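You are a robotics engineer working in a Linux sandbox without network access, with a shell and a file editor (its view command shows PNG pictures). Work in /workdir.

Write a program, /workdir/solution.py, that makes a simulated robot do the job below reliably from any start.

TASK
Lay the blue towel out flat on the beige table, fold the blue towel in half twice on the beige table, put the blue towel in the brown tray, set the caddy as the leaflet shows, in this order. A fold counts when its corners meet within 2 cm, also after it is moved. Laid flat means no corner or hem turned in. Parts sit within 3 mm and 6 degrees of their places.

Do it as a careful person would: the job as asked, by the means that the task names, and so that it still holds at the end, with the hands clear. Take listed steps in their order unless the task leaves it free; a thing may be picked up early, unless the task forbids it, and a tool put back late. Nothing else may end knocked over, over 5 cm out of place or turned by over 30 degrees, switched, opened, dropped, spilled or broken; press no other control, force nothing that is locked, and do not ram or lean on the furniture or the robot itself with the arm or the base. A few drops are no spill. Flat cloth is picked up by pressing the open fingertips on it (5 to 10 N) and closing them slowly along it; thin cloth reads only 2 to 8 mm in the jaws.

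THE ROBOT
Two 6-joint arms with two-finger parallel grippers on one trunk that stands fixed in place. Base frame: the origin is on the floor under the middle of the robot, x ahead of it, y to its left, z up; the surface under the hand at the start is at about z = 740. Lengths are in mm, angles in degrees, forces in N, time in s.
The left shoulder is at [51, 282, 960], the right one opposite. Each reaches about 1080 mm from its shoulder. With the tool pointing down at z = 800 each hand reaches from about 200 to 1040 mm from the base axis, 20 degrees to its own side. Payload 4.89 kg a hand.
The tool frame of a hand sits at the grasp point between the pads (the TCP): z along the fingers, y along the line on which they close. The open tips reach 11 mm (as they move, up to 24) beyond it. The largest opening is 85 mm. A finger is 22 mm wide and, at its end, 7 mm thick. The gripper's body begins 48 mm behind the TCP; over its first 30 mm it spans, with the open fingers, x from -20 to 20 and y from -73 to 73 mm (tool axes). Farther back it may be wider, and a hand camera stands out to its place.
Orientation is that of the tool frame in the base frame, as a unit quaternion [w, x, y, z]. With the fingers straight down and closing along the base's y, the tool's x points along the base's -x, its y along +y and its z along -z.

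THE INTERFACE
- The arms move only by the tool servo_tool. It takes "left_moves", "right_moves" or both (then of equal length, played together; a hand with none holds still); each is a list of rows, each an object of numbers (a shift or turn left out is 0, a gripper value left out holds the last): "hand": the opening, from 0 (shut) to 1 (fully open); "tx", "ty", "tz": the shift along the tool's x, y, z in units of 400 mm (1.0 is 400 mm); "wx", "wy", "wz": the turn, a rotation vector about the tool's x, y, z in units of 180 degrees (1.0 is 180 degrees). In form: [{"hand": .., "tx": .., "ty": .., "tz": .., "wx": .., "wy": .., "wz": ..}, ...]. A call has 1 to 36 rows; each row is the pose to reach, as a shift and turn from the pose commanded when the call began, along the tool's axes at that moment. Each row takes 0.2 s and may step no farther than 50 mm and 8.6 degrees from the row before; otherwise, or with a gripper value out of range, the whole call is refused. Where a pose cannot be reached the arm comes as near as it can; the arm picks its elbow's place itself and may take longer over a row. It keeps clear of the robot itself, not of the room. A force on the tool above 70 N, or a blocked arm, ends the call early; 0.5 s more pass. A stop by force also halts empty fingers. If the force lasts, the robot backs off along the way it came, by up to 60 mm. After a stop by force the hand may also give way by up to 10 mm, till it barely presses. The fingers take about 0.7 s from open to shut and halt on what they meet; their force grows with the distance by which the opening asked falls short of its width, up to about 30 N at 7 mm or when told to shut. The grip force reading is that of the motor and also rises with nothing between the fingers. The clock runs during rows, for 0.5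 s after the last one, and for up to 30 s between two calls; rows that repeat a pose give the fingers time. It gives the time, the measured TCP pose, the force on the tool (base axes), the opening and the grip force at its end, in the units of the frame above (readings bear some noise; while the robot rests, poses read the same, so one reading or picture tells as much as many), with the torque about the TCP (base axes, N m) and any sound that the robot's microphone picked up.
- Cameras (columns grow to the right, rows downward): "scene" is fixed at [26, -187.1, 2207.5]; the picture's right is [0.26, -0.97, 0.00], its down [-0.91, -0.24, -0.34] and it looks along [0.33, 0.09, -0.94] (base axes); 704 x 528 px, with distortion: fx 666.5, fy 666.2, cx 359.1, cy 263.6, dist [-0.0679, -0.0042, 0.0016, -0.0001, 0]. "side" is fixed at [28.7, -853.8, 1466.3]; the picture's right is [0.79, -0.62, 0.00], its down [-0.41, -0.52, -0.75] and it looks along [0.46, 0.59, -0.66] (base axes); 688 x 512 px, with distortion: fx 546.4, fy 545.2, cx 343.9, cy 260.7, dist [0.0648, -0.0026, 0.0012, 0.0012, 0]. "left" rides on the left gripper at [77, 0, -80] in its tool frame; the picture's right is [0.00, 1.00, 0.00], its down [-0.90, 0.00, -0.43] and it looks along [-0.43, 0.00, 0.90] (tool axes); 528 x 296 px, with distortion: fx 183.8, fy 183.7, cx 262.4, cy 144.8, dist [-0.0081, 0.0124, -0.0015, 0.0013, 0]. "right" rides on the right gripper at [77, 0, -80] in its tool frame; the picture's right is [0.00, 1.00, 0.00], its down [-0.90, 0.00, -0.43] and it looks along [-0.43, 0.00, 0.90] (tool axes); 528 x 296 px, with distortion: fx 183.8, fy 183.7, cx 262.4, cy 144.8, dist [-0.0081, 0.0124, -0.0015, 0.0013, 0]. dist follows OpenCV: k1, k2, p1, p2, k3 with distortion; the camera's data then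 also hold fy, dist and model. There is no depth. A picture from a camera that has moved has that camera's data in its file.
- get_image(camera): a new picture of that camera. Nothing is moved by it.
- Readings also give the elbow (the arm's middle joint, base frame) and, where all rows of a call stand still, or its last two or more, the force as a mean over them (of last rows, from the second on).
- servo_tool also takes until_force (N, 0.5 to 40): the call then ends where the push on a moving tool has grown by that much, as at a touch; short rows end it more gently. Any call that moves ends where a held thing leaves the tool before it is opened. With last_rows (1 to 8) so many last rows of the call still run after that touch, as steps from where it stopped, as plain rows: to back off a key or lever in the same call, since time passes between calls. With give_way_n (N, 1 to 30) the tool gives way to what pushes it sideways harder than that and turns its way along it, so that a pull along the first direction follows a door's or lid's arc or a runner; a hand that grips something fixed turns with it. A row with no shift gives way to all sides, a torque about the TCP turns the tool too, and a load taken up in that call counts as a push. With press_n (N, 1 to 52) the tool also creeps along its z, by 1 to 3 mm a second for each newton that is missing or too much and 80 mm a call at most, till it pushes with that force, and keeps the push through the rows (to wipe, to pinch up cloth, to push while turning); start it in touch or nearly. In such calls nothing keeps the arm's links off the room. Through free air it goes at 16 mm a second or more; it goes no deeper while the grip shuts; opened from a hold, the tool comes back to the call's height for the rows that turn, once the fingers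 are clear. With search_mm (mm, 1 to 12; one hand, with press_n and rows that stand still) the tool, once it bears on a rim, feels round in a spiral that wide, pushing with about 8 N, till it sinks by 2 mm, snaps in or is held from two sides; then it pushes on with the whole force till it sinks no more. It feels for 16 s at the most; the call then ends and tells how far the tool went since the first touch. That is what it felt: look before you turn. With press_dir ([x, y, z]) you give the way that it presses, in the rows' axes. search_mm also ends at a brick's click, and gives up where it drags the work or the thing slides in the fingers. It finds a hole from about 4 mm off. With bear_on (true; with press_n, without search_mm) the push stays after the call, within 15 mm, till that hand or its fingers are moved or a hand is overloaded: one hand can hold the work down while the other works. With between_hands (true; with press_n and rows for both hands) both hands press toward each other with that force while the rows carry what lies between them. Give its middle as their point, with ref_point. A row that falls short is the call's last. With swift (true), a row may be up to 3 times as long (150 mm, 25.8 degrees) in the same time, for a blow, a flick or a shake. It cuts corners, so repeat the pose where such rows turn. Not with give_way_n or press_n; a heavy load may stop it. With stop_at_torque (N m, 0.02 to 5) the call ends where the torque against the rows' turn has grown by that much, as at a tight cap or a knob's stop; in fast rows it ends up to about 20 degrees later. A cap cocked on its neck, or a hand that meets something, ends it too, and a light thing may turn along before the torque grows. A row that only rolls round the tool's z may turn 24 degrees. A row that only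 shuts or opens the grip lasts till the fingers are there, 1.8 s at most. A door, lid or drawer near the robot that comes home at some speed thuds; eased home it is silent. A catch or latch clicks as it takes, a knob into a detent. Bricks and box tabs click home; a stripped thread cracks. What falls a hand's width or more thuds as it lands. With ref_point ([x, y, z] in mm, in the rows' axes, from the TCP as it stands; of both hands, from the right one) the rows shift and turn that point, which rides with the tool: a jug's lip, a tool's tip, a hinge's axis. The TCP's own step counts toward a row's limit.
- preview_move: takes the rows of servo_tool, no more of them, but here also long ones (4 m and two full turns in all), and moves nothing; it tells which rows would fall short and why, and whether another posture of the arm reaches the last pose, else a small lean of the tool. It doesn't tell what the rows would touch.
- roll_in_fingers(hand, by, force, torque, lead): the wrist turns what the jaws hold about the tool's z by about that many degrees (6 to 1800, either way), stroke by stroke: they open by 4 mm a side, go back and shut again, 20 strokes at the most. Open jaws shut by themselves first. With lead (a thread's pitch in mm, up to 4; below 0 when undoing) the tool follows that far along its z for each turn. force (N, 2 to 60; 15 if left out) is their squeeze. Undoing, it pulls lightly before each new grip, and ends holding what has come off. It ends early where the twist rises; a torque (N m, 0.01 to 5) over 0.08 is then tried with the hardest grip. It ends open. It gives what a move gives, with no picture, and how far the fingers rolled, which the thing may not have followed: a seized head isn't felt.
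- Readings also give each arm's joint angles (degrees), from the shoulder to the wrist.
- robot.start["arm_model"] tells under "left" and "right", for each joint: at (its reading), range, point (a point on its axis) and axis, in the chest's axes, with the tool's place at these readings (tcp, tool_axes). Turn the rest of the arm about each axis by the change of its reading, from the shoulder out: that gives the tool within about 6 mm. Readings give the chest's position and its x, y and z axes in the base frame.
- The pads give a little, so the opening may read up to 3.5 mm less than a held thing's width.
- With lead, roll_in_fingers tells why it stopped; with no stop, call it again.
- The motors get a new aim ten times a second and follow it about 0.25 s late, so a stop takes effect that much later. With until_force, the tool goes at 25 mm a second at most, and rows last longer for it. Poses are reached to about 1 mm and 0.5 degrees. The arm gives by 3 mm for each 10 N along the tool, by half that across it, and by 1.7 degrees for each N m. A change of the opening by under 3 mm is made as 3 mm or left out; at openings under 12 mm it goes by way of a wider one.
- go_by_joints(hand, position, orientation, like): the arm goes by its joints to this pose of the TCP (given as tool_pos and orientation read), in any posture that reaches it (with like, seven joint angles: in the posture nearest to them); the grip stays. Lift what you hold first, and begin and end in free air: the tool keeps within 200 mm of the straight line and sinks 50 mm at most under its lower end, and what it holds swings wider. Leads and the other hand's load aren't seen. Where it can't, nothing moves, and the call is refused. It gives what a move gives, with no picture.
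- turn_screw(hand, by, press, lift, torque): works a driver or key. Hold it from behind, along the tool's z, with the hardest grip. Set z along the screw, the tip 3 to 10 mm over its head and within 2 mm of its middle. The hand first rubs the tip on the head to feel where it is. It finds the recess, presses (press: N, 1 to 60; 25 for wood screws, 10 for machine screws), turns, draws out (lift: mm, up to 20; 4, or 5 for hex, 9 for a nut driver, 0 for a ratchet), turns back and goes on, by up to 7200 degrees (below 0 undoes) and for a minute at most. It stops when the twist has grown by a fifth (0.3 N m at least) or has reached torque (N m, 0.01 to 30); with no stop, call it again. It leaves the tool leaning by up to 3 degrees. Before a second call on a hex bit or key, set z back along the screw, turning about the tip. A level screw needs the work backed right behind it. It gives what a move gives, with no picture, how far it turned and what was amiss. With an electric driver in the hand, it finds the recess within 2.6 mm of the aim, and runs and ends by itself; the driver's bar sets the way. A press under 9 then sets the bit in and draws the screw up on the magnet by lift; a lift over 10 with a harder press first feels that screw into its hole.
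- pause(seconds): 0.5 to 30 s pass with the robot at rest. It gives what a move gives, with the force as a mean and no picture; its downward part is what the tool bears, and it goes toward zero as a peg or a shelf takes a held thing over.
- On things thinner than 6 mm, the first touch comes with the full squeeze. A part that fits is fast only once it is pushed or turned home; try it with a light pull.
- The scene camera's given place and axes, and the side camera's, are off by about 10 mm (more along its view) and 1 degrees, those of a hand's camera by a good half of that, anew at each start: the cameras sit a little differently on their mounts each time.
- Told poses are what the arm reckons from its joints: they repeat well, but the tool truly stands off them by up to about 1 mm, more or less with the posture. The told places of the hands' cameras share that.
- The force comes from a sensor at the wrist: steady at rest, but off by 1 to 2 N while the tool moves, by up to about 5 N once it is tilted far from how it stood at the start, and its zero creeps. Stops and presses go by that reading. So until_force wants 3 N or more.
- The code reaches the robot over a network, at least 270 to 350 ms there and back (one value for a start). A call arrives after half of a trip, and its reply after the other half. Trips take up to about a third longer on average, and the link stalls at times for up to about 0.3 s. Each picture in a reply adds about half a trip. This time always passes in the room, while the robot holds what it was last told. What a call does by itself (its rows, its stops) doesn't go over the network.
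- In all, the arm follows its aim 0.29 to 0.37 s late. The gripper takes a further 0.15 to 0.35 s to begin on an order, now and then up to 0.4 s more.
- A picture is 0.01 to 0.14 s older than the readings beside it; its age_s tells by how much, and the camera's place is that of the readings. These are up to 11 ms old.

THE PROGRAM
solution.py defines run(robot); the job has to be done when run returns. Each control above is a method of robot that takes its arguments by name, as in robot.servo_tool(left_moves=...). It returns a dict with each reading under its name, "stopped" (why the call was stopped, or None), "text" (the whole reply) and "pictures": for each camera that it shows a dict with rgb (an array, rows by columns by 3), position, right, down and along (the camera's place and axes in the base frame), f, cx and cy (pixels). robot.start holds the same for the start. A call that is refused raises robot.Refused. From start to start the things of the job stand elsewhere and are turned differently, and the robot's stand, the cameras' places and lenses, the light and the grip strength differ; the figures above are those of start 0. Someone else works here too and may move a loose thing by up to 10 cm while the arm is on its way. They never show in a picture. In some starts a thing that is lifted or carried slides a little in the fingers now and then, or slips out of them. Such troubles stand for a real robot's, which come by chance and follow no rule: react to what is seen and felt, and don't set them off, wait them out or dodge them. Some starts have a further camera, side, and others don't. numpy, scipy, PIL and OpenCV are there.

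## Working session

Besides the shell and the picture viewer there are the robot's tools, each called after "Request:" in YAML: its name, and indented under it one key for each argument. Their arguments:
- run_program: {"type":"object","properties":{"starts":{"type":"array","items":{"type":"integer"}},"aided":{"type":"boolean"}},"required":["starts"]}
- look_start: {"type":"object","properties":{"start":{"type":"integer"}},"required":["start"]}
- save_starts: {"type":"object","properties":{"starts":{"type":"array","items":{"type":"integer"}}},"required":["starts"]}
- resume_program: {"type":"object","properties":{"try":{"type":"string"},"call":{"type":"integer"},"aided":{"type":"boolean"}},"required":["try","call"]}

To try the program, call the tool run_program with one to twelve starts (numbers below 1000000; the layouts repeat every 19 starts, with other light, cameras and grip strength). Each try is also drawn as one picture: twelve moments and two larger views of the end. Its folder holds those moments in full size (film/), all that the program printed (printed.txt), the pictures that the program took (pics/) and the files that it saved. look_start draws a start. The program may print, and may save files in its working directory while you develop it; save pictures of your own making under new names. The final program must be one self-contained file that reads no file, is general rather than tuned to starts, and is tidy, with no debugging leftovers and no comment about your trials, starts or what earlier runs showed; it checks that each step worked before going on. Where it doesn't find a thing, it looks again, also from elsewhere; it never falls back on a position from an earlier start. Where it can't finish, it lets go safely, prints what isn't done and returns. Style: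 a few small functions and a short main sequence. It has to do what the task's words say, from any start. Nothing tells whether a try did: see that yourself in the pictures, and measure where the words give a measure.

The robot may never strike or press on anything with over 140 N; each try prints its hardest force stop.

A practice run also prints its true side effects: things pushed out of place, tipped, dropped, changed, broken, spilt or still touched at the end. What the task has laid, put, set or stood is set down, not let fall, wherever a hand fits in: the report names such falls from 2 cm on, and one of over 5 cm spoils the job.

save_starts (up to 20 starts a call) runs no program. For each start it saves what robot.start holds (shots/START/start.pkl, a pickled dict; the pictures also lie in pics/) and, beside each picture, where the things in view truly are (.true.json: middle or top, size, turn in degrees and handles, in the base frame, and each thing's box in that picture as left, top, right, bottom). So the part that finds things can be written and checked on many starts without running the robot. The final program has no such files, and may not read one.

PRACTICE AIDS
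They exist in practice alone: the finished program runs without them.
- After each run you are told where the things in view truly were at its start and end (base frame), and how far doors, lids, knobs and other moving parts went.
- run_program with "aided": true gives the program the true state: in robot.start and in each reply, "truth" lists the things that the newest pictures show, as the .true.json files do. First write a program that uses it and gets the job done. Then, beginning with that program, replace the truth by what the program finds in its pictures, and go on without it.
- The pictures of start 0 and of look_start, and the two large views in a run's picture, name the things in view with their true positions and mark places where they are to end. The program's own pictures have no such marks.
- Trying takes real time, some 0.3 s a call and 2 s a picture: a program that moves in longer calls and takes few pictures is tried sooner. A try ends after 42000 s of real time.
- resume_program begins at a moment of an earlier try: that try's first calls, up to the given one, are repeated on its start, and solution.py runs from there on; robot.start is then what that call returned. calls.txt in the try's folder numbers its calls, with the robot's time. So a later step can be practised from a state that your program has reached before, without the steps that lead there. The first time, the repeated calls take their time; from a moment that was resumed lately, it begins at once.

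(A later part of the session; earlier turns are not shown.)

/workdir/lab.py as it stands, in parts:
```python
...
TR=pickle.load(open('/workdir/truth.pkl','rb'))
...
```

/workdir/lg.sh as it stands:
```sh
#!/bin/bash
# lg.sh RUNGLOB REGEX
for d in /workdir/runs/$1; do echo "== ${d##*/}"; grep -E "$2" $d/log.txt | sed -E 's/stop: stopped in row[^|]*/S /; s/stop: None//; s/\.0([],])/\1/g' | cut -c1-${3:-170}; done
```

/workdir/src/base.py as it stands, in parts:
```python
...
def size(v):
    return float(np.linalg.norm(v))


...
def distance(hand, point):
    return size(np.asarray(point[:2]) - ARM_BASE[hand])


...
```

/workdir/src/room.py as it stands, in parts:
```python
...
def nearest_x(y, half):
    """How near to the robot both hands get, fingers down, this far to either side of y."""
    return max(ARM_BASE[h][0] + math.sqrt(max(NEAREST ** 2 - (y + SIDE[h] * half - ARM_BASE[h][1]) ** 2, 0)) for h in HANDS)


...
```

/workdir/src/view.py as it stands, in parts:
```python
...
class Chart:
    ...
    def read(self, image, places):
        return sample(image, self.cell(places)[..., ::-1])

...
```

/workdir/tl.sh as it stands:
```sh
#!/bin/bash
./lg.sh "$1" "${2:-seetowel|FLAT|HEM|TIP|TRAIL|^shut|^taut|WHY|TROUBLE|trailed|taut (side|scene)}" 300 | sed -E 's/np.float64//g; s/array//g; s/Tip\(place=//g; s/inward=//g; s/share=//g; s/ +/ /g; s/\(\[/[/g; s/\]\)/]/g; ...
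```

```bash
cd /workdir && ./tl.sh '012_start*' | head -220
```

```text
== 012_start10
LOOK 22 seetowel right t=112.8 ('(468,-106,743) (558,-212,743) (668,-65,743) (437,-50,751)', 0.25)
FLAT? [197.3 264.5] 0.26 [73. 89. 12. 11.] [(0.3), (0.38), (0.36), (0.33), (0.34)]
TIP [424., -95.], [0.9, 0.3], (0.30)) 5
shut t=129.1 | r [450.4, -88.8, 784.6] w 6.7 g 9.7
PEEK 25 trailed side t=137.1 ('(510,-52,743) (465,-16,744) (455,-163,776) (449,-243,1032)', 0.23)
TRAILING [508., -51.], [-1. , -0.3], (0.30)) 202.31
LOOK 27 seetowel right t=151.7 ('(500,-49,743) (465,-16,744) (469,-169,768) (387,-351,755)', 0.38)
FLAT? [238.1 318.6] 0.39 [116. 19. 52. 20.] [(0.32), (0.33), (0.33), (0.32)]
TIP [372., -55.], [ 0.9, -0.3], (0.32)) 3
shut t=164.0 | r [398, -65, 781.7] w 4.8 g 21.9
PEEK 30 trailed side t=172.1 ('(519,-202,885) (503,-219,913) (395,-89,743) (484,-25,744)', 0.33)
TRAILING [362., -67.], [ 0.9, -0.4], (0.32)) 221.88
shut t=192.3 | l [392.8, -65.3, 780.7] w 4.1 g 21.1
taut 410 t=200.1 S | l [618.9, 134.4, 1059.7] w 4.1 g 21.9 | r [620, -275.8, 1060.4] w 4.8 g 22.3
PEEK 35 taut side t=200.1 ('(695,-299,918) (631,-193,982) (603,132,1007) (594,84,801)', 0.23)
LOOK 36 seetowel right t=214.3 ('(492,-334,743) (419,-175,748) (357,173,743) (619,103,743)', 0.9)
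LOOK 37 seetowel right t=216.7 ('(492,-334,743) (419,-175,748) (357,173,743) (619,103,743)', 0.9)
LOOK 38 seetowel right t=218.6 ('(492,-334,743) (419,-175,748) (357,173,743) (619,103,743)', 0.9)
FLAT? [279.9 464.3] 0.92 [101. 18. 9. 6.] [(0.32), (0.33), (0.29)]
HEM [ 496., -331.], [-0.5, 0.9], (0.32)) [618., 103.], [-0.9, -0.5], (0.32)) 451 1.0 True
shut t=231.0 | l [593.4, 88.4, 778.3] w 4.4 g 22.2
shut t=247.8 | r [482.7, -306, 779.4] w 3.7 g 4.4
WHY t=253.1 stopped in row 11 (right hand): the held thing left the tool; the commanded pose is now the measured one {'left': ([ 350., 82., 1060.], -43, [0., 0.], [ 349.6
TROUBLE the towel slipped out of the fingers
LOOK 43 seetowel right t=269.4 ('(301,-100,662) (322,-31,635) (442,67,751) (519,21,769)', 0.3)
LOOK 44 seetowel right t=271.9 ('(301,-100,662) (322,-31,635) (442,67,751) (519,21,769)', 0.3)
FLAT? [151.3 298.1] 0.28 [40. 30. 48. 6.] [(0.31), (0.32), (0.38)]
TIP [532., 113.], [-0.4, -0.9], (0.31)) 1
shut t=288.1 | r [517, 87.5, 784.8] w 4.1 g 6.8
PEEK 47 trailed side t=295.7 ('(405,-41,743) (430,-38,770) (412,-234,959) (448,-256,743)', 0.24)
TRAILING [408., -39.], [ 1. , -0.2], (0.27)) 225.49
shut t=311.0 | l [436.7, -48.9, 784.7] w 2.2 g 21.4
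WHY t=316.7 stopped in row 12 (left hand): the held thing left the tool; the commanded pose is now the measured one {'left': ([ 620., 124., 1060.], 0, [0., 0.], [ 622.1, 
TROUBLE the towel slipped out of the fingers
LOOK 51 seetowel right t=332.7 ('(664,-119,747) (606,-167,757) (439,-186,753) (449,-218,743)', 0.27)
FLAT? [166.2 292. ] 0.28 [37. 23. 48. 34.] [(0.35), (0.32), (0.32), (0.35), (0.3)]
TIP [ 664., -121.], [-0.5, -0.9], (0.31)) 5
shut t=348.9 | r [651, -145.2, 778.1] w 3.7 g 5.5
PEEK 54 trailed side t=357.2 ('(479,-254,1018) (482,-281,750) (504,56,745) (397,-25,743)', 0.28)
TRAILING [502., 55.], [-0.9, -0.3], (0.30)) 309.51
WHY t=373.7 stopped in row 2 (left hand): the held thing left the tool; the commanded pose is now the measured one {'left': ([474., 45., 784.], -71, [ 0., -0.], [474.7, 4
shut t=373.7 S | l [474.7, 45.4, 784.2] w 0.0 g 17.8
TROUBLE the fingers caught no cloth
TROUBLE the towel could not be laid flat
== 012_start12
LOOK 22 seetowel right t=110.4 ('(695,-188,743) (800,-259,744) (835,-60,743) (643,-213,759)', 0.27)
FLAT? [206.4 245.8] 0.28 [16. 56. 79. 9.] [(0.25), (0.32), (0.3), (0.33)]
TIP [836. , -63.2], [-0.2, -1. ], (0.30)) 4
shut t=126.7 | r [831.2, -91.9, 777.7] w 3.3 g 5.5
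PEEK 25 trailed side t=134.6 ('(745,7,743) (630,-18,743) (730,-303,1011) (720,-308,744)', 0.36)
TRAILING [632. , -19.2], [ 0.8, -0.6], (0.30)) 300.70
shut t=149.7 | l [654.6, -34.4, 778.5] w 4.0 g 37.0
taut 425 t=157.6 S | l [871, 91.8, 1060.5] w 4.0 g 37.0 | r [870.5, -333.4, 1059.5] w 4.0 g 7.4
PEEK 30 taut side t=157.6 ('(888,119,814) (875,90,1036) (871,-333,1040) (871,-323,767)', 0.17)
LOOK 31 seetowel right t=171.6 ('(858,115,775) (599,100,743) (607,-322,754) (871,-330,744)', 0.94)
FLAT? [292.2 468. ] 0.98 [24. 16. 27. 10.] [(0.24), (0.32), (0.3)]
HEM [ 876. , -327.2], [-0.7, 0.7], (0.32)) [870. , 132.8], [-0.6, -0.8], (0.30)) 460 1.0 False
TIP [ 612. , -325.2], [0.8, 0.7], (0.24)) 2
shut t=188.0 | r [633.7, -306.5, 778.7] w 3.3 g 10.3
PEEK 34 trailed side t=196.4 ('(746,89,749) (726,-168,751) (729,-303,1012) (823,-355,765)', 0.4)
TRAILING [748. , 88.8], [-0.4, -0.9], (0.27)) 392.98
shut t=214.7 | l [735.3, 62.6, 781] w 0.0 g 0.2
TROUBLE the fingers caught no cloth
LOOK 38 seetowel right t=232.1 ('(740,81,750) (730,-176,743) (787,-380,749) (817,-365,744)', 0.48)
FLAT? [183.7 470.9] 0.48 [109. 80. 23. 17.] [(0.35), (0.31), (0.36), (0.34), (0.27)]
HEM [ 792. , -383.2], [-0.3, 1. ], (0.36)) [734. , 82.8], [-0.1, -1. ], (0.26)) 470 0.97 True
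HEM [ 742. , -381.2], [0.5, 0.9], (0.31)) [734. , 82.8], [-0.1, -1. ], (0.26)) 464 0.49 True
HEM [ 832. , -333.2], [-1., 0.], (0.33)) [734. , 82.8], [-0.1, -1. ], (0.26)) 427 1.0 True
shut t=244.8 | l [737.3, 52, 779.8] w 3.6 g 36.8
shut t=257.7 | r [794.5, -315.4, 784.6] w 5.0 g 36.8
taut 484 t=266.9 S | l [600.6, 88.8, 1059] w 3.6 g 36.8 | r [599.5, -395, 1059.9] w 5.0 g 36.8
PEEK 44 taut side t=266.9 ('(594,92,1047) (584,-31,843) (612,-436,1022) (599,-297,883)', 0.15)
LOOK 45 seetowel right t=281.3 ('(873,102,743) (639,-36,743) (829,-424,743) (709,-301,743)', 0.61)
FLAT? [237. 529.4] 0.62 [109. 138. 13. 3.] [(0.32), (0.34), (0.33), (0.3), (0.32)]
HEM [ 836. , -425.2], [0.4, 0.9], (0.34)) [644. , -35.2], [ 1. , -0.3], (0.31)) 435 0.88 False
HEM [ 888. , -411.2], [-0.8, 0.6], (0.32)) [644. , -35.2], [ 1. , -0.3], (0.31)) 448 0.73 False
HEM [ 714. , -301.2], [1. , 0.3], (0.32)) [874. , 98.8], [-0.7, -0.7], (0.30)) 431 0.47 False
TIP [644. , -35.2], [ 1. , -0.3], (0.31)) 2
shut t=294.1 | r [670, -43.7, 778.5] w 4.0 g 36.6
PEEK 48 trailed side t=302.4 ('(802,-374,786) (729,-302,1006) (687,-41,753) (757,-112,743)', 0.31)
TRAILING [756. , -41.2], [-0.4, -0.9], (0.33)) 263.28
shut t=316.1 | l [742, -65.3, 781.3] w 5.0 g 23.1
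taut 453 t=324.4 S | l [869.5, 104.6, 1058.5] w 5.0 g 22.9 | r [870.8, -348.2, 1059.7] w 4.0 g 37.2
PEEK 53 taut side t=324.4 ('(912,-186,865) (871,-347,1035) (839,-6,801) (889,102,974)', 0.29)
LOOK 54 seetowel right t=338.4 ('(838,-191,743) (612,-331,759) (825,12,743) (658,131,761)', 0.62)
FLAT? [248. 500.3] 0.63 [ 19. 118. 118. 26.] [(0.33), (0.31), (0.35), (0.3)]
HEM [ 614. , -341.2], [0.3, 0.9], (0.32)) [822. , 16.8], [-1. , -0.2], (0.34)) 414 0.44 True
HEM [ 838. , -193.2], [-1. , 0.2], (0.31)) [634. , 156.8], [ 0.1, -1. ], (0.29)) 405 0.78 True
shut t=355.2 | l [637.1, 120.6, 783.4] w 5.0 g 37.0
shut t=372.2 | r [807.5, -185, 778.6] w 4.3 g 4.9
taut 400 t=380.0 S | l [600.1, 46.7, 1060.3] w 5.0 g 37.2 | r [599.5, -353.3, 1059.8] w 4.3 g 4.2
PEEK 60 taut side t=380.0 ('(600,-354,1035) (578,-361,806) (626,74,819) (613,41,1052)', 0.16)
TROUBLE the towel could not be laid flat
== 012_start2
TROUBLE the mug is not clearly seen
== 012_start4
TROUBLE the soap dish could not be gripped
== 012_start7
LOOK 27 seetowel right t=161.6 ('(685,-58,743) (785,-153,744) (846,44,743) (643,-48,761)', 0.27)
FLAT? [205.7 249.2] 0.26 [22. 30. 73. 51.] [(0.37), (0.37), (0.34), (0.36), (0.3), (0.34)]
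TIP [846. , 41.3], [ 0.1, -1. ], (0.30)) 6
shut t=178.2 | r [847.5, 13.7, 777.8] w 3.1 g 7.6
PEEK 30 trailed side t=186.4 ('(650,65,743) (571,116,743) (628,-204,1009) (636,-227,745)', 0.38)
TRAILING [738. , 131.3], [-0.6, -0.8], (0.35)) 351.52
shut t=200.8 | l [715.4, 100.7, 782.8] w 6.0 g 15.4
taut 482 t=209.4 S | l [769.5, 220.8, 1060.2] w 6.0 g 16.2 | r [770, -261.6, 1060] w 3.1 g 19.4
PEEK 35 taut side t=209.4 ('(762,266,945) (743,164,927) (768,-262,1039) (768,-145,795)', 0.17)
LOOK 36 seetowel right t=224.1 ('(582,264,745) (609,180,743) (495,-243,748) (750,-155,744)', 0.7)
FLAT? [277.8 470.4] 0.72 [121. 4. 14. 44.] [(0.28), (0.32), (0.31)]
HEM [ 748. , -158.7], [-0.8, 0.5], (0.31)) [582. , 263.3], [-0.4, -0.9], (0.31)) 453 1.0 True
shut t=240.3 | l [573.4, 234.3, 778.9] w 3.6 g 2.8
shut t=253.0 | r [723.6, -139.9, 777.6] w 4.8 g 19.9
taut 440 t=261.6 S | l [500.4, 167.9, 1060.2] w 1.7 g 0.9 | r [500.2, -272.4, 1059.9] w 4.3 g 20.0
PEEK 42 taut side t=261.6 ('(620,-86,743) (525,-72,743) (588,-361,840) (502,-272,1044)', 0.28)
TROUBLE the towel slipped out of the fingers
LOOK 43 seetowel right t=282.6 ('(619,-66,743) (523,-90,743) (593,-266,745) (609,-159,755)', 0.43)
LOOK 44 seetowel right t=285.5 ('(619,-66,743) (523,-90,743) (593,-266,745) (609,-159,755)', 0.43)
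FLAT? [271.4 275.8] 0.45 [52. 36. 86. 15.] [(0.37), (0.31), (0.32)]
TIP [616. , -66.7], [-0.7, -0.7], (0.32)) 2
shut t=302.1 | r [598.3, -90.5, 778.1] w 4.1 g 2.4
PEEK 47 trailed side t=310.1 ('(627,-202,1008) (695,-105,786) (606,78,743) (666,72,743)', 0.29)
TRAILING [574. , 119.3], [ 0.7, -0.7], (0.31)) 325.94
shut t=325.1 | l [594.9, 103.7, 781.6] w 3.6 g 19.7
taut 479 t=334.1 S | l [769.3, 218.5, 1059.5] w 3.1 g 20.3 | r [769.7, -260, 1061.1] w 2.4 g 20.2
PEEK 52 taut side t=334.1 ('(767,-260,1038) (780,-20,967) (771,261,912) (783,172,951)', 0.22)
LOOK 53 seetowel right t=348.3 ('(518,-248,759) (615,-24,757) (625,261,746) (627,185,748)', 0.42)
FLAT? [180.4 518.5] 0.42 [ 11. 144. 51. 43.] [(0.26), (0.32), (0.32)]
HEM [ 518. , -254.7], [0.1, 1. ], (0.26)) [504. , 215.3], [ 0.8, -0.5], (0.32)) 470 0.98 True
shut t=365.0 | l [531.6, 198.1, 781.5] w 6.0 g 6.4
shut t=377.4 | r [537.7, -217.8, 782.3] w 2.9 g 20.3
taut 472 t=386.8 S | l [800.1, 183.2, 1060] w 6.5 g 6.3 | r [800.1, -288.7, 1060.3] w 3.1 g 19.8
PEEK 59 taut side t=386.8 ('(784,-287,1027) (825,-61,993) (811,232,928) (813,132,948)', 0.19)
LOOK 60 seetowel right t=402.1 ('(512,-287,743) (565,-77,760) (646,218,745) (631,125,748)', 0.49)
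FLAT? [186.1 520.7] 0.49 [ 13. 132. 48. 40.] [(0.28), (0.34), (0.35)]
HEM [ 516. , -294.7], [0.5, 0.9], (0.28)) [514. , 177.3], [ 0.8, -0.6], (0.34)) 472 1.0 True
shut t=414.8 | l [543.2, 160.6, 781.7] w 4.8 g 13.1
shut t=431.5 | r [530.6, -263.8, 781.6] w 5.5 g 3.8
taut 455 t=440.8 S | l [800.4, 175.2, 1060.4] w 4.8 g 13.0 | r [800.3, -280.1, 1060.4] w 4.3 g 19.2
PEEK 66 taut side t=440.8 ('(806,-285,1034) (800,-226,804) (806,214,916) (817,121,952)', 0.16)
TROUBLE the towel could not be laid flat
== 012_start8
LOOK 22 seetowel right t=114.0 ('(449,-251,743) (538,-364,748) (625,-196,743) (408,-203,743)', 0.24)
FLAT? [184. 260.] 0.26 [61. 82. 13. 13.] [(0.3), (0.38), (0.33), (0.38), (0.34)]
TIP [ 399.7, -240.8], [0.9, 0.3], (0.29)) 5
shut t=126.1 | r [424.7, -237.2, 784.3] w 4.7 g 24.3
PEEK 25 trailed side t=134.2 ('(413,-345,743) (440,-149,746) (337,-357,802) (388,-472,1001)', 0.35)
TRAILING [ 441.7, -152.8], [-0.3, -0.9], (0.31)) 300.37
shut t=149.4 | l [429.8, -178.7, 777.3] w 3.9 g 25.2
taut 501 t=158.3 S | l [557.6, -20.9, 1059.8] w 3.9 g 24.6 | r [557.2, -522.3, 1060.5] w 4.7 g 24.4
PEEK 30 taut side t=158.3 ('(523,-177,862) (557,-21,1043) (522,-289,989) (527,-542,1031)', 0.31)
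LOOK 31 seetowel right t=173.4 ('(492,-160,746) (334,-22,743) (343,-276,743) (306,-523,743)', 0.4)
FLAT? [189.5 501.9] 0.40 [ 16. 3. 134. 112.] [(0.29), (0.33), (0.34)]
HEM [ 307.7, -522.8], [0.6, 0.8], (0.29)) [ 489.7, -158.8], [-1. , -0.3], (0.33)) 407 0.98 True
HEM [ 307.7, -522.8], [0.6, 0.8], (0.29)) [301.7, -44.8], [ 0.9, -0.4], (0.33)) 478 0.93 True
shut t=191.8 | l [463.9, -166.9, 777.7] w 2.9 g 24.6
shut t=208.6 | r [324.3, -497.7, 778.9] w 6.0 g 4.5
taut 421 t=216.6 S | l [288, -92.4, 1060.7] w 2.3 g 24.4 | r [287.7, -513.4, 1060.2] w 6.0 g 5.3
PEEK 37 taut side t=216.6 ('(288,-93,1041) (248,-85,780) (268,-535,797) (291,-514,1035)', 0.18)
LOOK 38 seetowel right t=232.3 ('(561,-89,747) (288,-93,749) (311,-549,743) (575,-533,743)', 0.99)
FLAT? [287. 462.7] 1.01 [11. 14. 12. 10.] [(0.31), (0.37), (0.31), (0.33)]
HEM [ 313.7, -548.8], [0.6, 0.8], (0.31)) [289.7, -92.8], [ 0.7, -0.7], (0.32)) 457 1.0 False
HEM [ 579.7, -526.8], [-0.8, 0.6], (0.37)) [561.7, -88.8], [-0.7, -0.7], (0.30)) 438 1.0 True
shut t=249.6 | l [541.1, -111.7, 776.9] w 3.9 g 3.1
shut t=262.0 | r [552.4, -513.8, 778.3] w 3.9 g 24.9
taut 429 t=270.5 S | l [288.2, -88.6, 1060.4] w 4.4 g 3.6 | r [288, -517.3, 1059.2] w 3.9 g 24.7
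PEEK 44 taut side t=270.5 ('(288,-90,1049) (273,-88,787) (284,-544,805) (285,-518,1039)', 0.17)
LOOK 45 seetowel right t=285.5 ('(564,-77,749) (293,-80,743) (304,-538,743) (578,-523,743)', 1.0)
FLAT? [284.9 464.7] 1.02 [13. 9. 10. 6.] [(0.32), (0.36), (0.31), (0.31)]
HEM [ 303.7, -534.8], [0.7, 0.7], (0.31)) [295.7, -80.8], [ 0.7, -0.7], (0.30)) 454 1.0 True
HEM [ 575.7, -522.8], [-0.8, 0.6], (0.36)) [565.7, -76.8], [-0.8, -0.7], (0.30)) 446 1.0 True
shut t=298.6 | l [314.3, -103.7, 778.3] w 4.4 g 25.3
WHY t=315.2 stopped in row 2 (right hand): the held thing left the tool; the commanded pose is now the measured one {'right': ([ 328., -516., 779.], -45, [-1., 0.], [ 327
shut t=315.2 S | r [327.9, -516.1, 779.2] w 0.0 g 20.4
TROUBLE the fingers caught no cloth
LOOK 50 seetowel right t=332.0 ('(564,-77,748) (443,-197,759) (306,-530,744) (574,-524,743)', 0.91)
FLAT? [280.3 464.6] 0.93 [107. 14. 8. 5.] [(0.31), (0.35), (0.29)]
HEM [ 571.7, -524.8], [-0.8, 0.7], (0.35)) [563.7, -74.8], [-0.7, -0.7], (0.28)) 450 1.0 True
shut t=349.3 | l [542.9, -98.5, 777] w 3.6 g 4.3
shut t=362.1 | r [553.8, -497.8, 777] w 3.9 g 25.0
taut 423 t=370.6 S | l [288.6, -92.1, 1060.5] w 3.9 g 4.8 | r [287.3, -515, 1060.3] w 4.4 g 24.7
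PEEK 56 taut side t=370.6 ('(288,-93,1048) (260,-93,790) (265,-540,805) (285,-514,1036)', 0.2)
TROUBLE the towel could not be laid flat
```

```bash
cd /workdir && python3 tr.py '012_start8,012_start10,012_start12,012_start7' seetowel,trail 6
```

```text
(no output)
```

View /workdir/v/a.png

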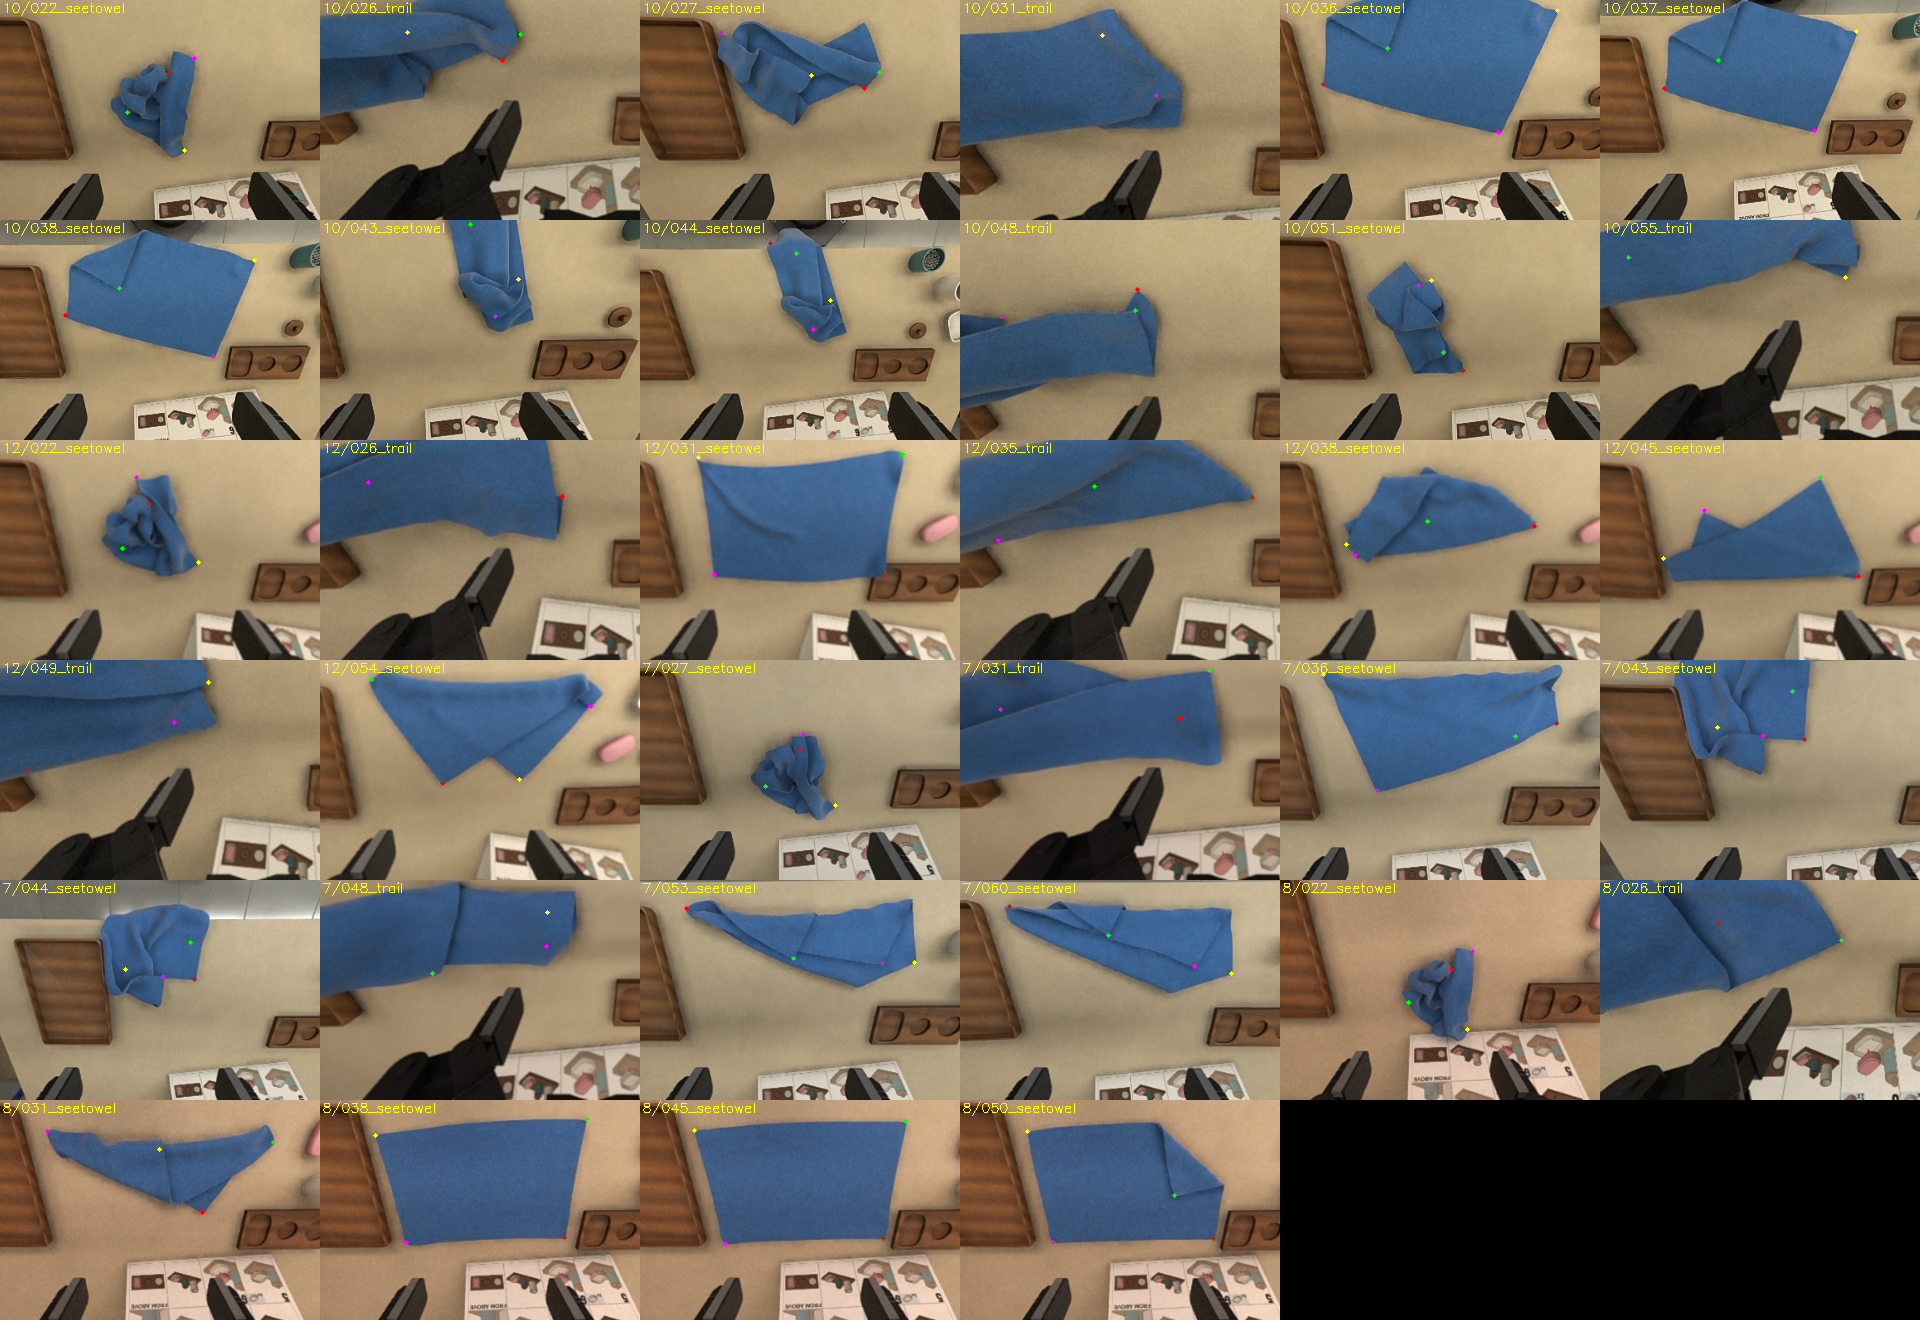

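```bash
cd /workdir && cat runs/008_start2/log.txt | cut -c1-420 | head -60; ls runs/008_start2 | head -40; python3 show.py 008_start2 left,right,side - 5 380
```

```text
touch t=171.4 stop: stopped in row 4 (right hand): the force on the tool changed by as much as was asked; the commanded pose now lies on the row's line, as far along as the tool got | r [563.3, -434.1, 764.2] F [0.0, 0.3, 3.0] w 49.9 g 0.8
SNAP 1 touch t=171.4 ([[574.0, -458.0, 745.0], [302.0, -446.0, 758.0], [300.0, -17.0, 773.0], [559.0, -2.0, 748.0]], 0.98)
shut t=175.1 stop: None | r [544.8, -433.4, 767.3] F [0.8, 1.2, 7.5] w 4.8 g 32.4
SNAP 2 shut t=175.1 ([[544.0, -448.0, 755.0], [310.0, -451.0, 757.0], [300.0, -17.0, 772.0], [563.0, -5.0, 748.0]], 0.96)
touch t=177.8 stop: stopped in row 4 (left hand): the force on the tool changed by as much as was asked; the commanded pose now lies on the row's line, as far along as the tool got | l [549.0, -26.6, 764.5] F [-0.4, 0.0, 2.8] w 49.9 g 0.3
SNAP 3 touch t=177.8 ([[544.0, -448.0, 756.0], [310.0, -451.0, 757.0], [300.0, -17.0, 772.0], [563.0, -5.0, 749.0]], 0.96)
shut t=182.5 stop: None | l [531.8, -27.3, 767.1] F [2.0, -0.9, 7.9] w 4.8 g 33.3
SNAP 4 shut t=182.5 ([[544.0, -448.0, 756.0], [310.0, -451.0, 757.0], [305.0, -17.0, 771.0], [533.0, -7.0, 750.0]], 0.94)
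SNAP 5 dragged t=185.1 ([[619.0, -438.0, 762.0], [370.0, -443.0, 757.0], [365.0, 10.0, 743.0], [606.0, 3.0, 755.0]], 0.97)
ends {'right': array([ 405., -418.]), 'left': array([400., -15.])}
over t=190.6 stop: None | l [400.2, -15.5, 782.4] F [0.4, -0.5, 0.4] w 4.4 g 32.9 | r [405.4, -418.3, 782.9] F [0.5, -0.2, 1.2] w 4.8 g 32.7
SNAP 6 over t=190.6 ([[405.0, -433.0, 772.0], [370.0, -442.0, 758.0], [361.0, 9.0, 743.0], [401.0, 5.0, 765.0]], 0.52)
SNAP 7 open t=193.7 ([[393.0, -428.0, 778.0], [370.0, -441.0, 757.0], [361.0, 9.0, 743.0], [388.0, -2.0, 774.0]], 0.54)
SNAP 8 top t=205.0 ([[373.0, -426.0, 750.0], [369.0, -442.0, 756.0], [361.0, 9.0, 743.0], [372.0, 0.0, 759.0]], 0.54)
touch t=211.3 stop: stopped in row 4 (right hand): the force on the tool changed by as much as was asked; the commanded pose now lies on the row's line, as far along as the tool got | r [429.0, -6.0, 764.6] F [-0.1, -0.3, 3.0] w 49.9 g 1.2
SNAP 9 touch t=211.3 ([[373.0, -426.0, 750.0], [369.0, -442.0, 756.0], [361.0, 9.0, 743.0], [373.0, 0.0, 759.0]], 0.54)
shut t=214.4 stop: None | r [429.4, -23.5, 769.0] F [0.4, 2.0, 7.0] w 11.5 g 32.6
SNAP 10 shut t=214.4 ([[372.0, -423.0, 750.0], [369.0, -438.0, 757.0], [375.0, 11.0, 743.0], [380.0, -6.0, 771.0]], 0.53)
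SNAP 11 over t=220.6 ([[372.0, -431.0, 750.0], [369.0, -446.0, 756.0], [375.0, -367.0, 772.0], [382.0, -392.0, 792.0]], 0.28)
SNAP 12 top t=227.9 ([[372.0, -431.0, 750.0], [368.0, -446.0, 756.0], [366.0, -430.0, 761.0], [374.0, -432.0, 756.0]], 0.28)
225.8765046596527
calls.txt
film
film.png
log.txt
pics
printed.txt
s001_touch.pkl
s002_shut.pkl
s003_touch.pkl
s004_shut.pkl
s005_dragged.pkl
s006_over.pkl
s007_open.pkl
s008_top.pkl
s009_touch.pkl
s010_shut.pkl
s011_over.pkl
s012_top.pkl
solution.py
```

View /workdir/v/a.png

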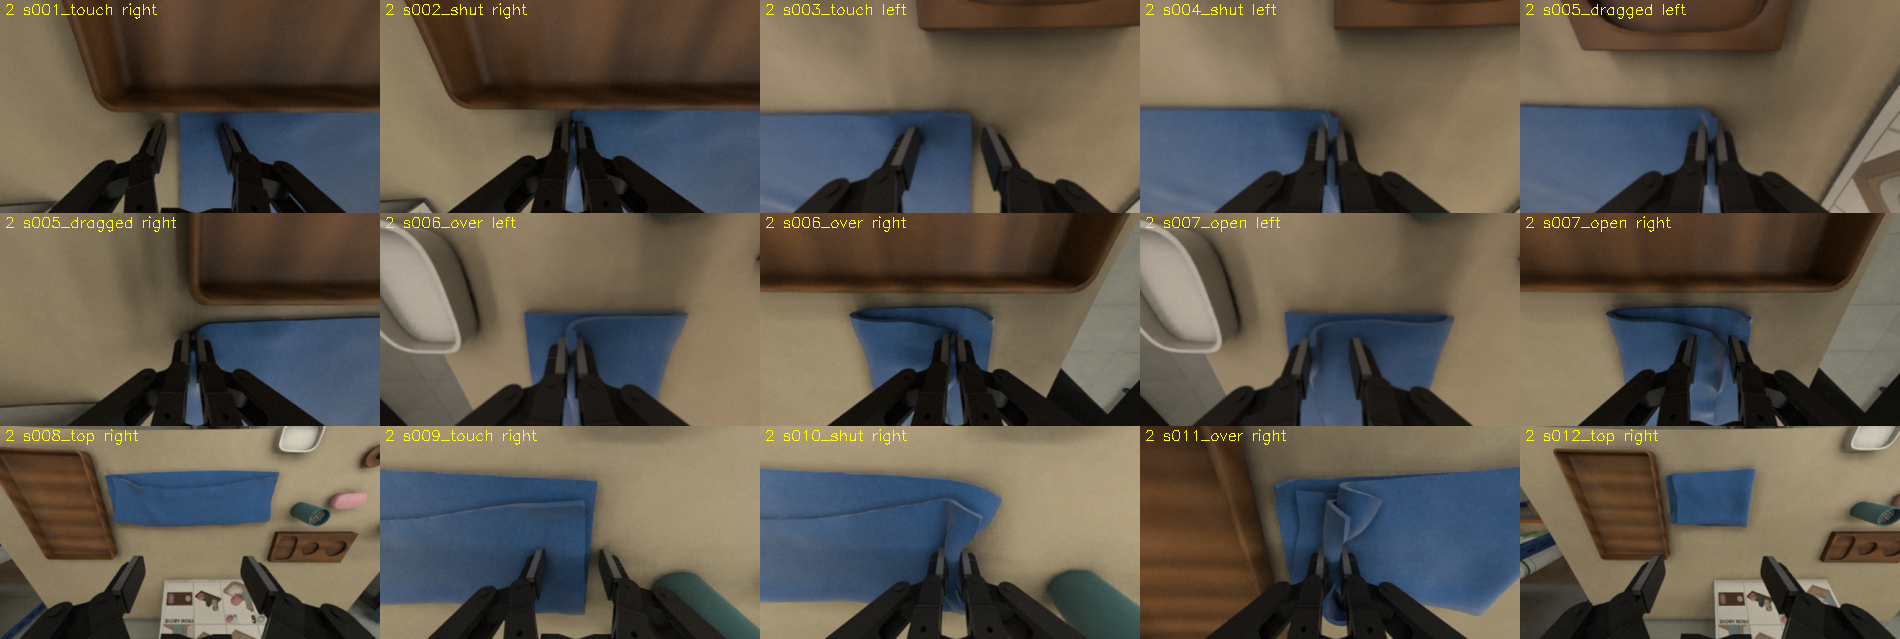

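```bash
cd /workdir && cat > t.py <<'E'
from lab import *
exec(open('src/room.py').read())
for k in range(19):
    t=TR[k]; c=np.array(t['basin caddy']['centre'][:2]); tr=np.array(t['towel tray']['centre'][:2]); T=c-(-40,365)
    y=((tr[1]+110)+(c[1]-117))/2+8
    z=np.array([max(T[0]-355+45,nearest_x(y,200)-30)+135,y])
    h=np.array(t['blue towel']['centre'][:2])
    print(k,'T',T.round(),'zone',z.round(),'heap',(h-z).round(),'tray',(tr-z).round(),t['towel tray']['yaw'],'caddy',(c-z).round(),t['basin caddy']['yaw'],'dist L/R',round(distance('left',z)),round(distance('right',z)),'far corners',round(distance('left',z+(120,205))),round(distance('right',z+(120,-205))), [ (n,np.round(np.array(a['centre'][:2])-z)) for n,a in t.items() if 'leaf' in n])
E
python3 t.py
```

```text
0 T [ 628. -150.] zone [ 453. -153.] heap [50. 44.] tray [  15. -377.] -90 caddy [135. 368.] -90 dist L/R 695 475 far corners 631 517 [('leaflet', array([364., 313.]))]
1 T [928. -50.] zone [753. -53.] heap [98. 21.] tray [  15. -377.] -90 caddy [135. 368.] -90 dist L/R 839 784 far corners 856 829 []
2 T [ 628. -200.] zone [ 453. -203.] heap [17. 33.] tray [  15. -377.] -90 caddy [135. 368.] -90 dist L/R 737 449 far corners 662 513 [('leaflet', array([379.,  96.]))]
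3 T [ 778. -200.] zone [ 603. -203.] heap [ 62. -26.] tray [  15. -377.] -90 caddy [135. 368.] -90 dist L/R 826 585 far corners 784 663 []
4 T [678. 300.] zone [503. 297.] heap [ 78. -33.] tray [  15. -377.] -90 caddy [135. 368.] -90 dist L/R 460 843 far corners 569 761 []
5 T [ 878. -100.] zone [ 703. -103.] heap [ 44. -19.] tray [  15. -377.] -90 caddy [135. 368.] -90 dist L/R 829 717 far corners 827 771 []
6 T [ 878. -100.] zone [ 703. -103.] heap [35.  1.] tray [  15. -377.] -90 caddy [135. 368.] -90 dist L/R 829 717 far corners 827 771 []
7 T [828. -50.] zone [653. -53.] heap [101. -19.] tray [  15. -377.] -90 caddy [135. 368.] -90 dist L/R 759 697 far corners 762 731 []
8 T [ 578. -300.] zone [ 438. -303.] heap [77. 30.] tray [ -20. -377.] -90 caddy [100. 368.] -90 dist L/R 816 395 far corners 718 505 [('leaflet', array([286., 153.]))]
9 T [ 578. -300.] zone [ 438. -303.] heap [72. -2.] tray [ -20. -377.] -90 caddy [100. 368.] -90 dist L/R 816 395 far corners 718 505 [('leaflet', array([311.,  72.]))]
10 T [ 678. -100.] zone [ 503. -103.] heap [ 35. -26.] tray [  15. -377.] -90 caddy [135. 368.] -90 dist L/R 685 545 far corners 647 574 [('leaflet', array([359., 167.]))]
11 T [728. -50.] zone [553. -53.] heap [3. 9.] tray [  15. -377.] -90 caddy [135. 368.] -90 dist L/R 683 615 far corners 669 634 [('leaflet', array([351., 105.]))]
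12 T [ 928. -150.] zone [ 753. -153.] heap [  1. -33.] tray [  15. -377.] -90 caddy [135. 368.] -90 dist L/R 899 743 far corners 892 815 []
13 T [ 878. -100.] zone [ 703. -103.] heap [ 66. -13.] tray [  15. -377.] -90 caddy [135. 368.] -90 dist L/R 829 717 far corners 827 771 []
14 T [ 578. -300.] zone [ 438. -303.] heap [  8. -15.] tray [ -20. -377.] -90 caddy [100. 368.] -90 dist L/R 816 395 far corners 718 505 [('leaflet', array([358., 134.]))]
15 T [ 628. -150.] zone [ 453. -153.] heap [ 17. -14.] tray [  15. -377.] -90 caddy [135. 368.] -90 dist L/R 695 475 far corners 631 517 [('leaflet', array([385., 217.]))]
16 T [ 628. -150.] zone [ 453. -153.] heap [ 16. -18.] tray [  15. -377.] -90 caddy [135. 368.] -90 dist L/R 695 475 far corners 631 517 [('leaflet', array([330., 156.]))]
17 T [928. -50.] zone [753. -53.] heap [ 22. -37.] tray [  15. -377.] -90 caddy [135. 368.] -90 dist L/R 839 784 far corners 856 829 []
18 T [628.  50.] zone [453.  47.] heap [ 51. -25.] tray [  15. -377.] -90 caddy [135. 368.] -90 dist L/R 542 610 far corners 540 576 [('leaflet', array([355., 101.]))]
```

```bash
cd /workdir && cat > t.py <<'E'
from lab import *
def things(st):
    t=st.get('truth'); t=t.get('things',t) if isinstance(t,dict) else t
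    return {a['name']:a for a in t or []}
for run in sorted(r for g in sys.argv[1].split(',') for r in glob.glob('runs/'+g)):
    k=int(run.split('start')[1]); last={n:(np.array(a['centre']),a.get('yaw',0)) for n,a in TR[k%19].items()}
    print('==',run)
    for f in sorted(glob.glob(run+'/s[0-9]*.pkl')):
        s=pickle.load(open(f,'rb'))
        for n,a in things(s['state']).items():
            if n=='blue towel': continue
            c=np.array(a['centre'])
            if n in last and size(c-last[n][0])>4: print('  ',f.split('/')[-1][1:-4],'t=%.0f'%s['state']['time'],n,(c-last[n][0]).round(),a.get('yaw',0)-last[n][1])
            if n not in last or size(c-last[n][0])>4: last[n]=(c,a.get('yaw',0))
E
cp t.py moved.py; python3 moved.py '009_*,010_*,012_*' 2>&1 | cut -c1-110; grep -il "someone\|moved" runs/*/printed.txt | head
```

```text
Traceback (most recent call last):
  File "/workdir/moved.py", line 6, in <module>
    k=int(run.split('start')[1]); last={n:(np.array(a['centre']),a.get('yaw',0)) for n,a in TR[k%19].items()}
                                                    ~^^^^^^^^^^
KeyError: 'centre'
runs/006_start1/printed.txt
runs/006_start4/printed.txt
```

```bash
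cd /workdir && sed -i "s/for n,a in TR\[k%19\].items()}/for n,a in TR[k%19].items() if 'centre' in a}/; s/if n=='blue towel': continue/if n=='blue towel' or 'centre' not in a: continue/" moved.py; python3 moved.py '009_*,010_*,011_*,012_*' 2>&1 | cut -c1-110; grep -i "someone\|moved" runs/*/printed.txt | cut -c1-400 | head
```

```text
== runs/009_start1
== runs/009_start12
== runs/009_start14
== runs/009_start15
== runs/009_start16
== runs/009_start18
== runs/009_start4
== runs/009_start5
== runs/009_start8
== runs/009_start9
== runs/010_start14
   019_clearthezone t=68 tooth mug [-46. 175.  15.] 0.0
   020_parkingplace t=78 tooth mug [  0.  -1. -15.] 0.0
   023_clearthezone t=94 bud jar [-33. 267.  47.] 0.0
   024_parkingplace t=104 bud jar [  1.   0. -47.] 0.0
   027_clearthezone t=120 guest soap dish [183. 275.  98.] 0.0
   028_locate t=132 guest soap dish [  2.  -1. -98.] 0.0
== runs/010_start17
   019_clearthezone t=66 tooth mug [-74. 246.  37.] 0.0
   020_parkingplace t=77 tooth mug [ -1.   1. -37.] 0.0
   023_clearthezone t=98 guest soap dish [204. 414.  75.] 0.0
   024_locate t=108 guest soap dish [ -2.   1. -75.] 0.0
   028_setpart t=126 tooth mug [239. -76.  85.] 0.0
   029_setpart t=130 tooth mug [  0.   0. -77.] 0.0
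   035_setpart t=155 bud jar [121. -50.  57.] 0.0
   036_setpart t=159 bud jar [  1.   1. -49.] -1.0
== runs/010_start18
   019_clearthezone t=71 bud jar [ 17. 294.  42.] 0.0
   020_parkingplace t=81 bud jar [ -1.  -1. -42.] 0.0
   027_clearthezone t=116 guest soap dish [ 13. 350.  99.] 0.0
   028_locate t=127 guest soap dish [  2.   0. -99.] 0.0
== runs/011_start14
   019_setdown t=67 tooth mug [-48. 174.  13.] 0.0
   020_parkingplace t=76 tooth mug [  2.   0. -13.] 0.0
   023_setdown t=93 bud jar [-32. 267.  47.] 0.0
   024_parkingplace t=103 bud jar [  0.   1. -47.] 0.0
   027_setdown t=119 guest soap dish [184. 274.  96.] 0.0
   028_locate t=131 guest soap dish [ -1.   0. -96.] 0.0
   032_setpart t=148 tooth mug [129.  99.  31.] 0.0
   033_setpart t=152 tooth mug [  0.   0. -23.] 0.0
   039_setpart t=179 bud jar [210. -39.  53.] 0.0
   040_setpart t=183 bud jar [  1.   0. -45.] -1.0
   046_setpart t=209 jar lid [ 138. -159.  111.] 0.0
   047_setpart t=214 jar lid [  1.   0. -40.] 1.0
   053_setpart t=242 guest soap dish [  40. -272.  111.] 78.0
   054_setpart t=247 guest soap dish [   1.   -1. -103.] 0.0
   060_setpart t=274 pink guest soap [ 236. -232.  115.] -3.0
   061_setpart t=278 pink guest soap [  2.   0. -94.] 0.0
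== runs/011_start17
   019_setdown t=66 tooth mug [-74. 244.  38.] 0.0
   020_parkingplace t=76 tooth mug [ -1.   0. -38.] 0.0
   023_setdown t=97 guest soap dish [203. 417.  79.] 0.0
   024_locate t=108 guest soap dish [  0.   0. -79.] 1.0
   028_setpart t=124 tooth mug [238. -73.  84.] 0.0
   029_setpart t=129 tooth mug [  0.   1. -76.] 0.0
   035_setpart t=157 bud jar [121. -48.  54.] 0.0
   036_setpart t=161 bud jar [  0.   1. -46.] 0.0
   042_setpart t=187 jar lid [ 143. -162.  111.] 0.0
   043_setpart t=191 jar lid [  1.   0. -39.] 0.0
   049_setpart t=216 guest soap dish [  48. -271.  108.] 21.0
   050_setpart t=220 guest soap dish [   1.    0. -100.] 0.0
   056_setpart t=245 pink guest soap [ 233. -119.  112.] 34.0
   057_setpart t=249 pink guest soap [  0.  -1. -92.] 0.0
== runs/011_start18
   019_setdown t=71 bud jar [ 18. 293.  44.] 0.0
   020_parkingplace t=82 bud jar [ -1.   1. -44.] 0.0
   025_setdown t=108 guest soap dish [ 15. 350.  98.] 0.0
   026_locate t=119 guest soap dish [  0.   0. -98.] 0.0
   028_pick t=125 tooth mug [-40. -64.   0.] 0.0
   033_setpart t=143 tooth mug [165. 135.  31.] 1.0
   034_setpart t=148 tooth mug [  1.   0. -23.] -1.0
   040_setpart t=177 bud jar [ 247. -210.  110.] 0.0
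   041_setpart t=182 bud jar [   0.    1. -102.] 0.0
   047_setpart t=210 jar lid [ 192. -125.   94.] 0.0
   048_setpart t=214 jar lid [  1.   0. -22.] 0.0
   058_setpart t=260 guest soap dish [ 104. -251.  112.] -19.0
   059_setpart t=265 guest soap dish [   0.    0. -104.] 0.0
   065_setpart t=291 pink guest soap [ 237. -107.  113.] 40.0
   066_setpart t=295 pink guest soap [  1.   1. -93.] -1.0
== runs/011_start5
   019_setdown t=72 guest soap dish [  1. 242.  66.] 0.0
   020_parkingplace t=83 guest soap dish [  1.   0. -66.] 0.0
   023_setdown t=99 pink guest soap [-146.  140.   67.] 0.0
   024_locate t=110 pink guest soap [ -1.  -1. -67.] 0.0
   028_setpart t=127 tooth mug [ -4.  56. -16.] 55.0
== runs/012_start10
   019_parkingplace t=79 tooth mug [-123.  263.    0.] 4.0
   022_seetowel t=113 pink guest soap [-21. 294.   0.] 360.0
== runs/012_start12
   019_parkingplace t=81 tooth mug [ 38. 211.   0.] 0.0
   022_seetowel t=110 pink guest soap [ 18. 181.   0.] 0.0
   045_seetowel t=281 basin caddy [10. 33.  0.] 2.0
   048_trailed t=302 towel tray [ 2. -9.  0.] -3.0
== runs/012_start2
== runs/012_start4
   019_parkingplace t=83 bud jar [-115.   27.    0.] 1.0
   022_parkingplace t=110 jar lid [ 87. 153.   0.] 0.0
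== runs/012_start7
   019_parkingplace t=81 tooth mug [-95.  44.   0.] 0.0
   024_parkingplace t=126 guest soap dish [ 67. 466.   0.] 0.0
   027_seetowel t=162 pink guest soap [ 69. 342.   0.] 1.0
   063_pinch t=418 towel tray [ -3. -11.   0.] 3.0
== runs/012_start8
   019_parkingplace t=80 bud jar [ 22. 229.   0.] -4.0
   022_seetowel t=114 pink guest soap [-70. 127.   0.] 0.0
runs/006_start1/printed.txt:Refused: row 1 steps farther than a row can; nothing moved
runs/006_start4/printed.txt:Refused: row 1 steps farther than a row can; nothing moved
```

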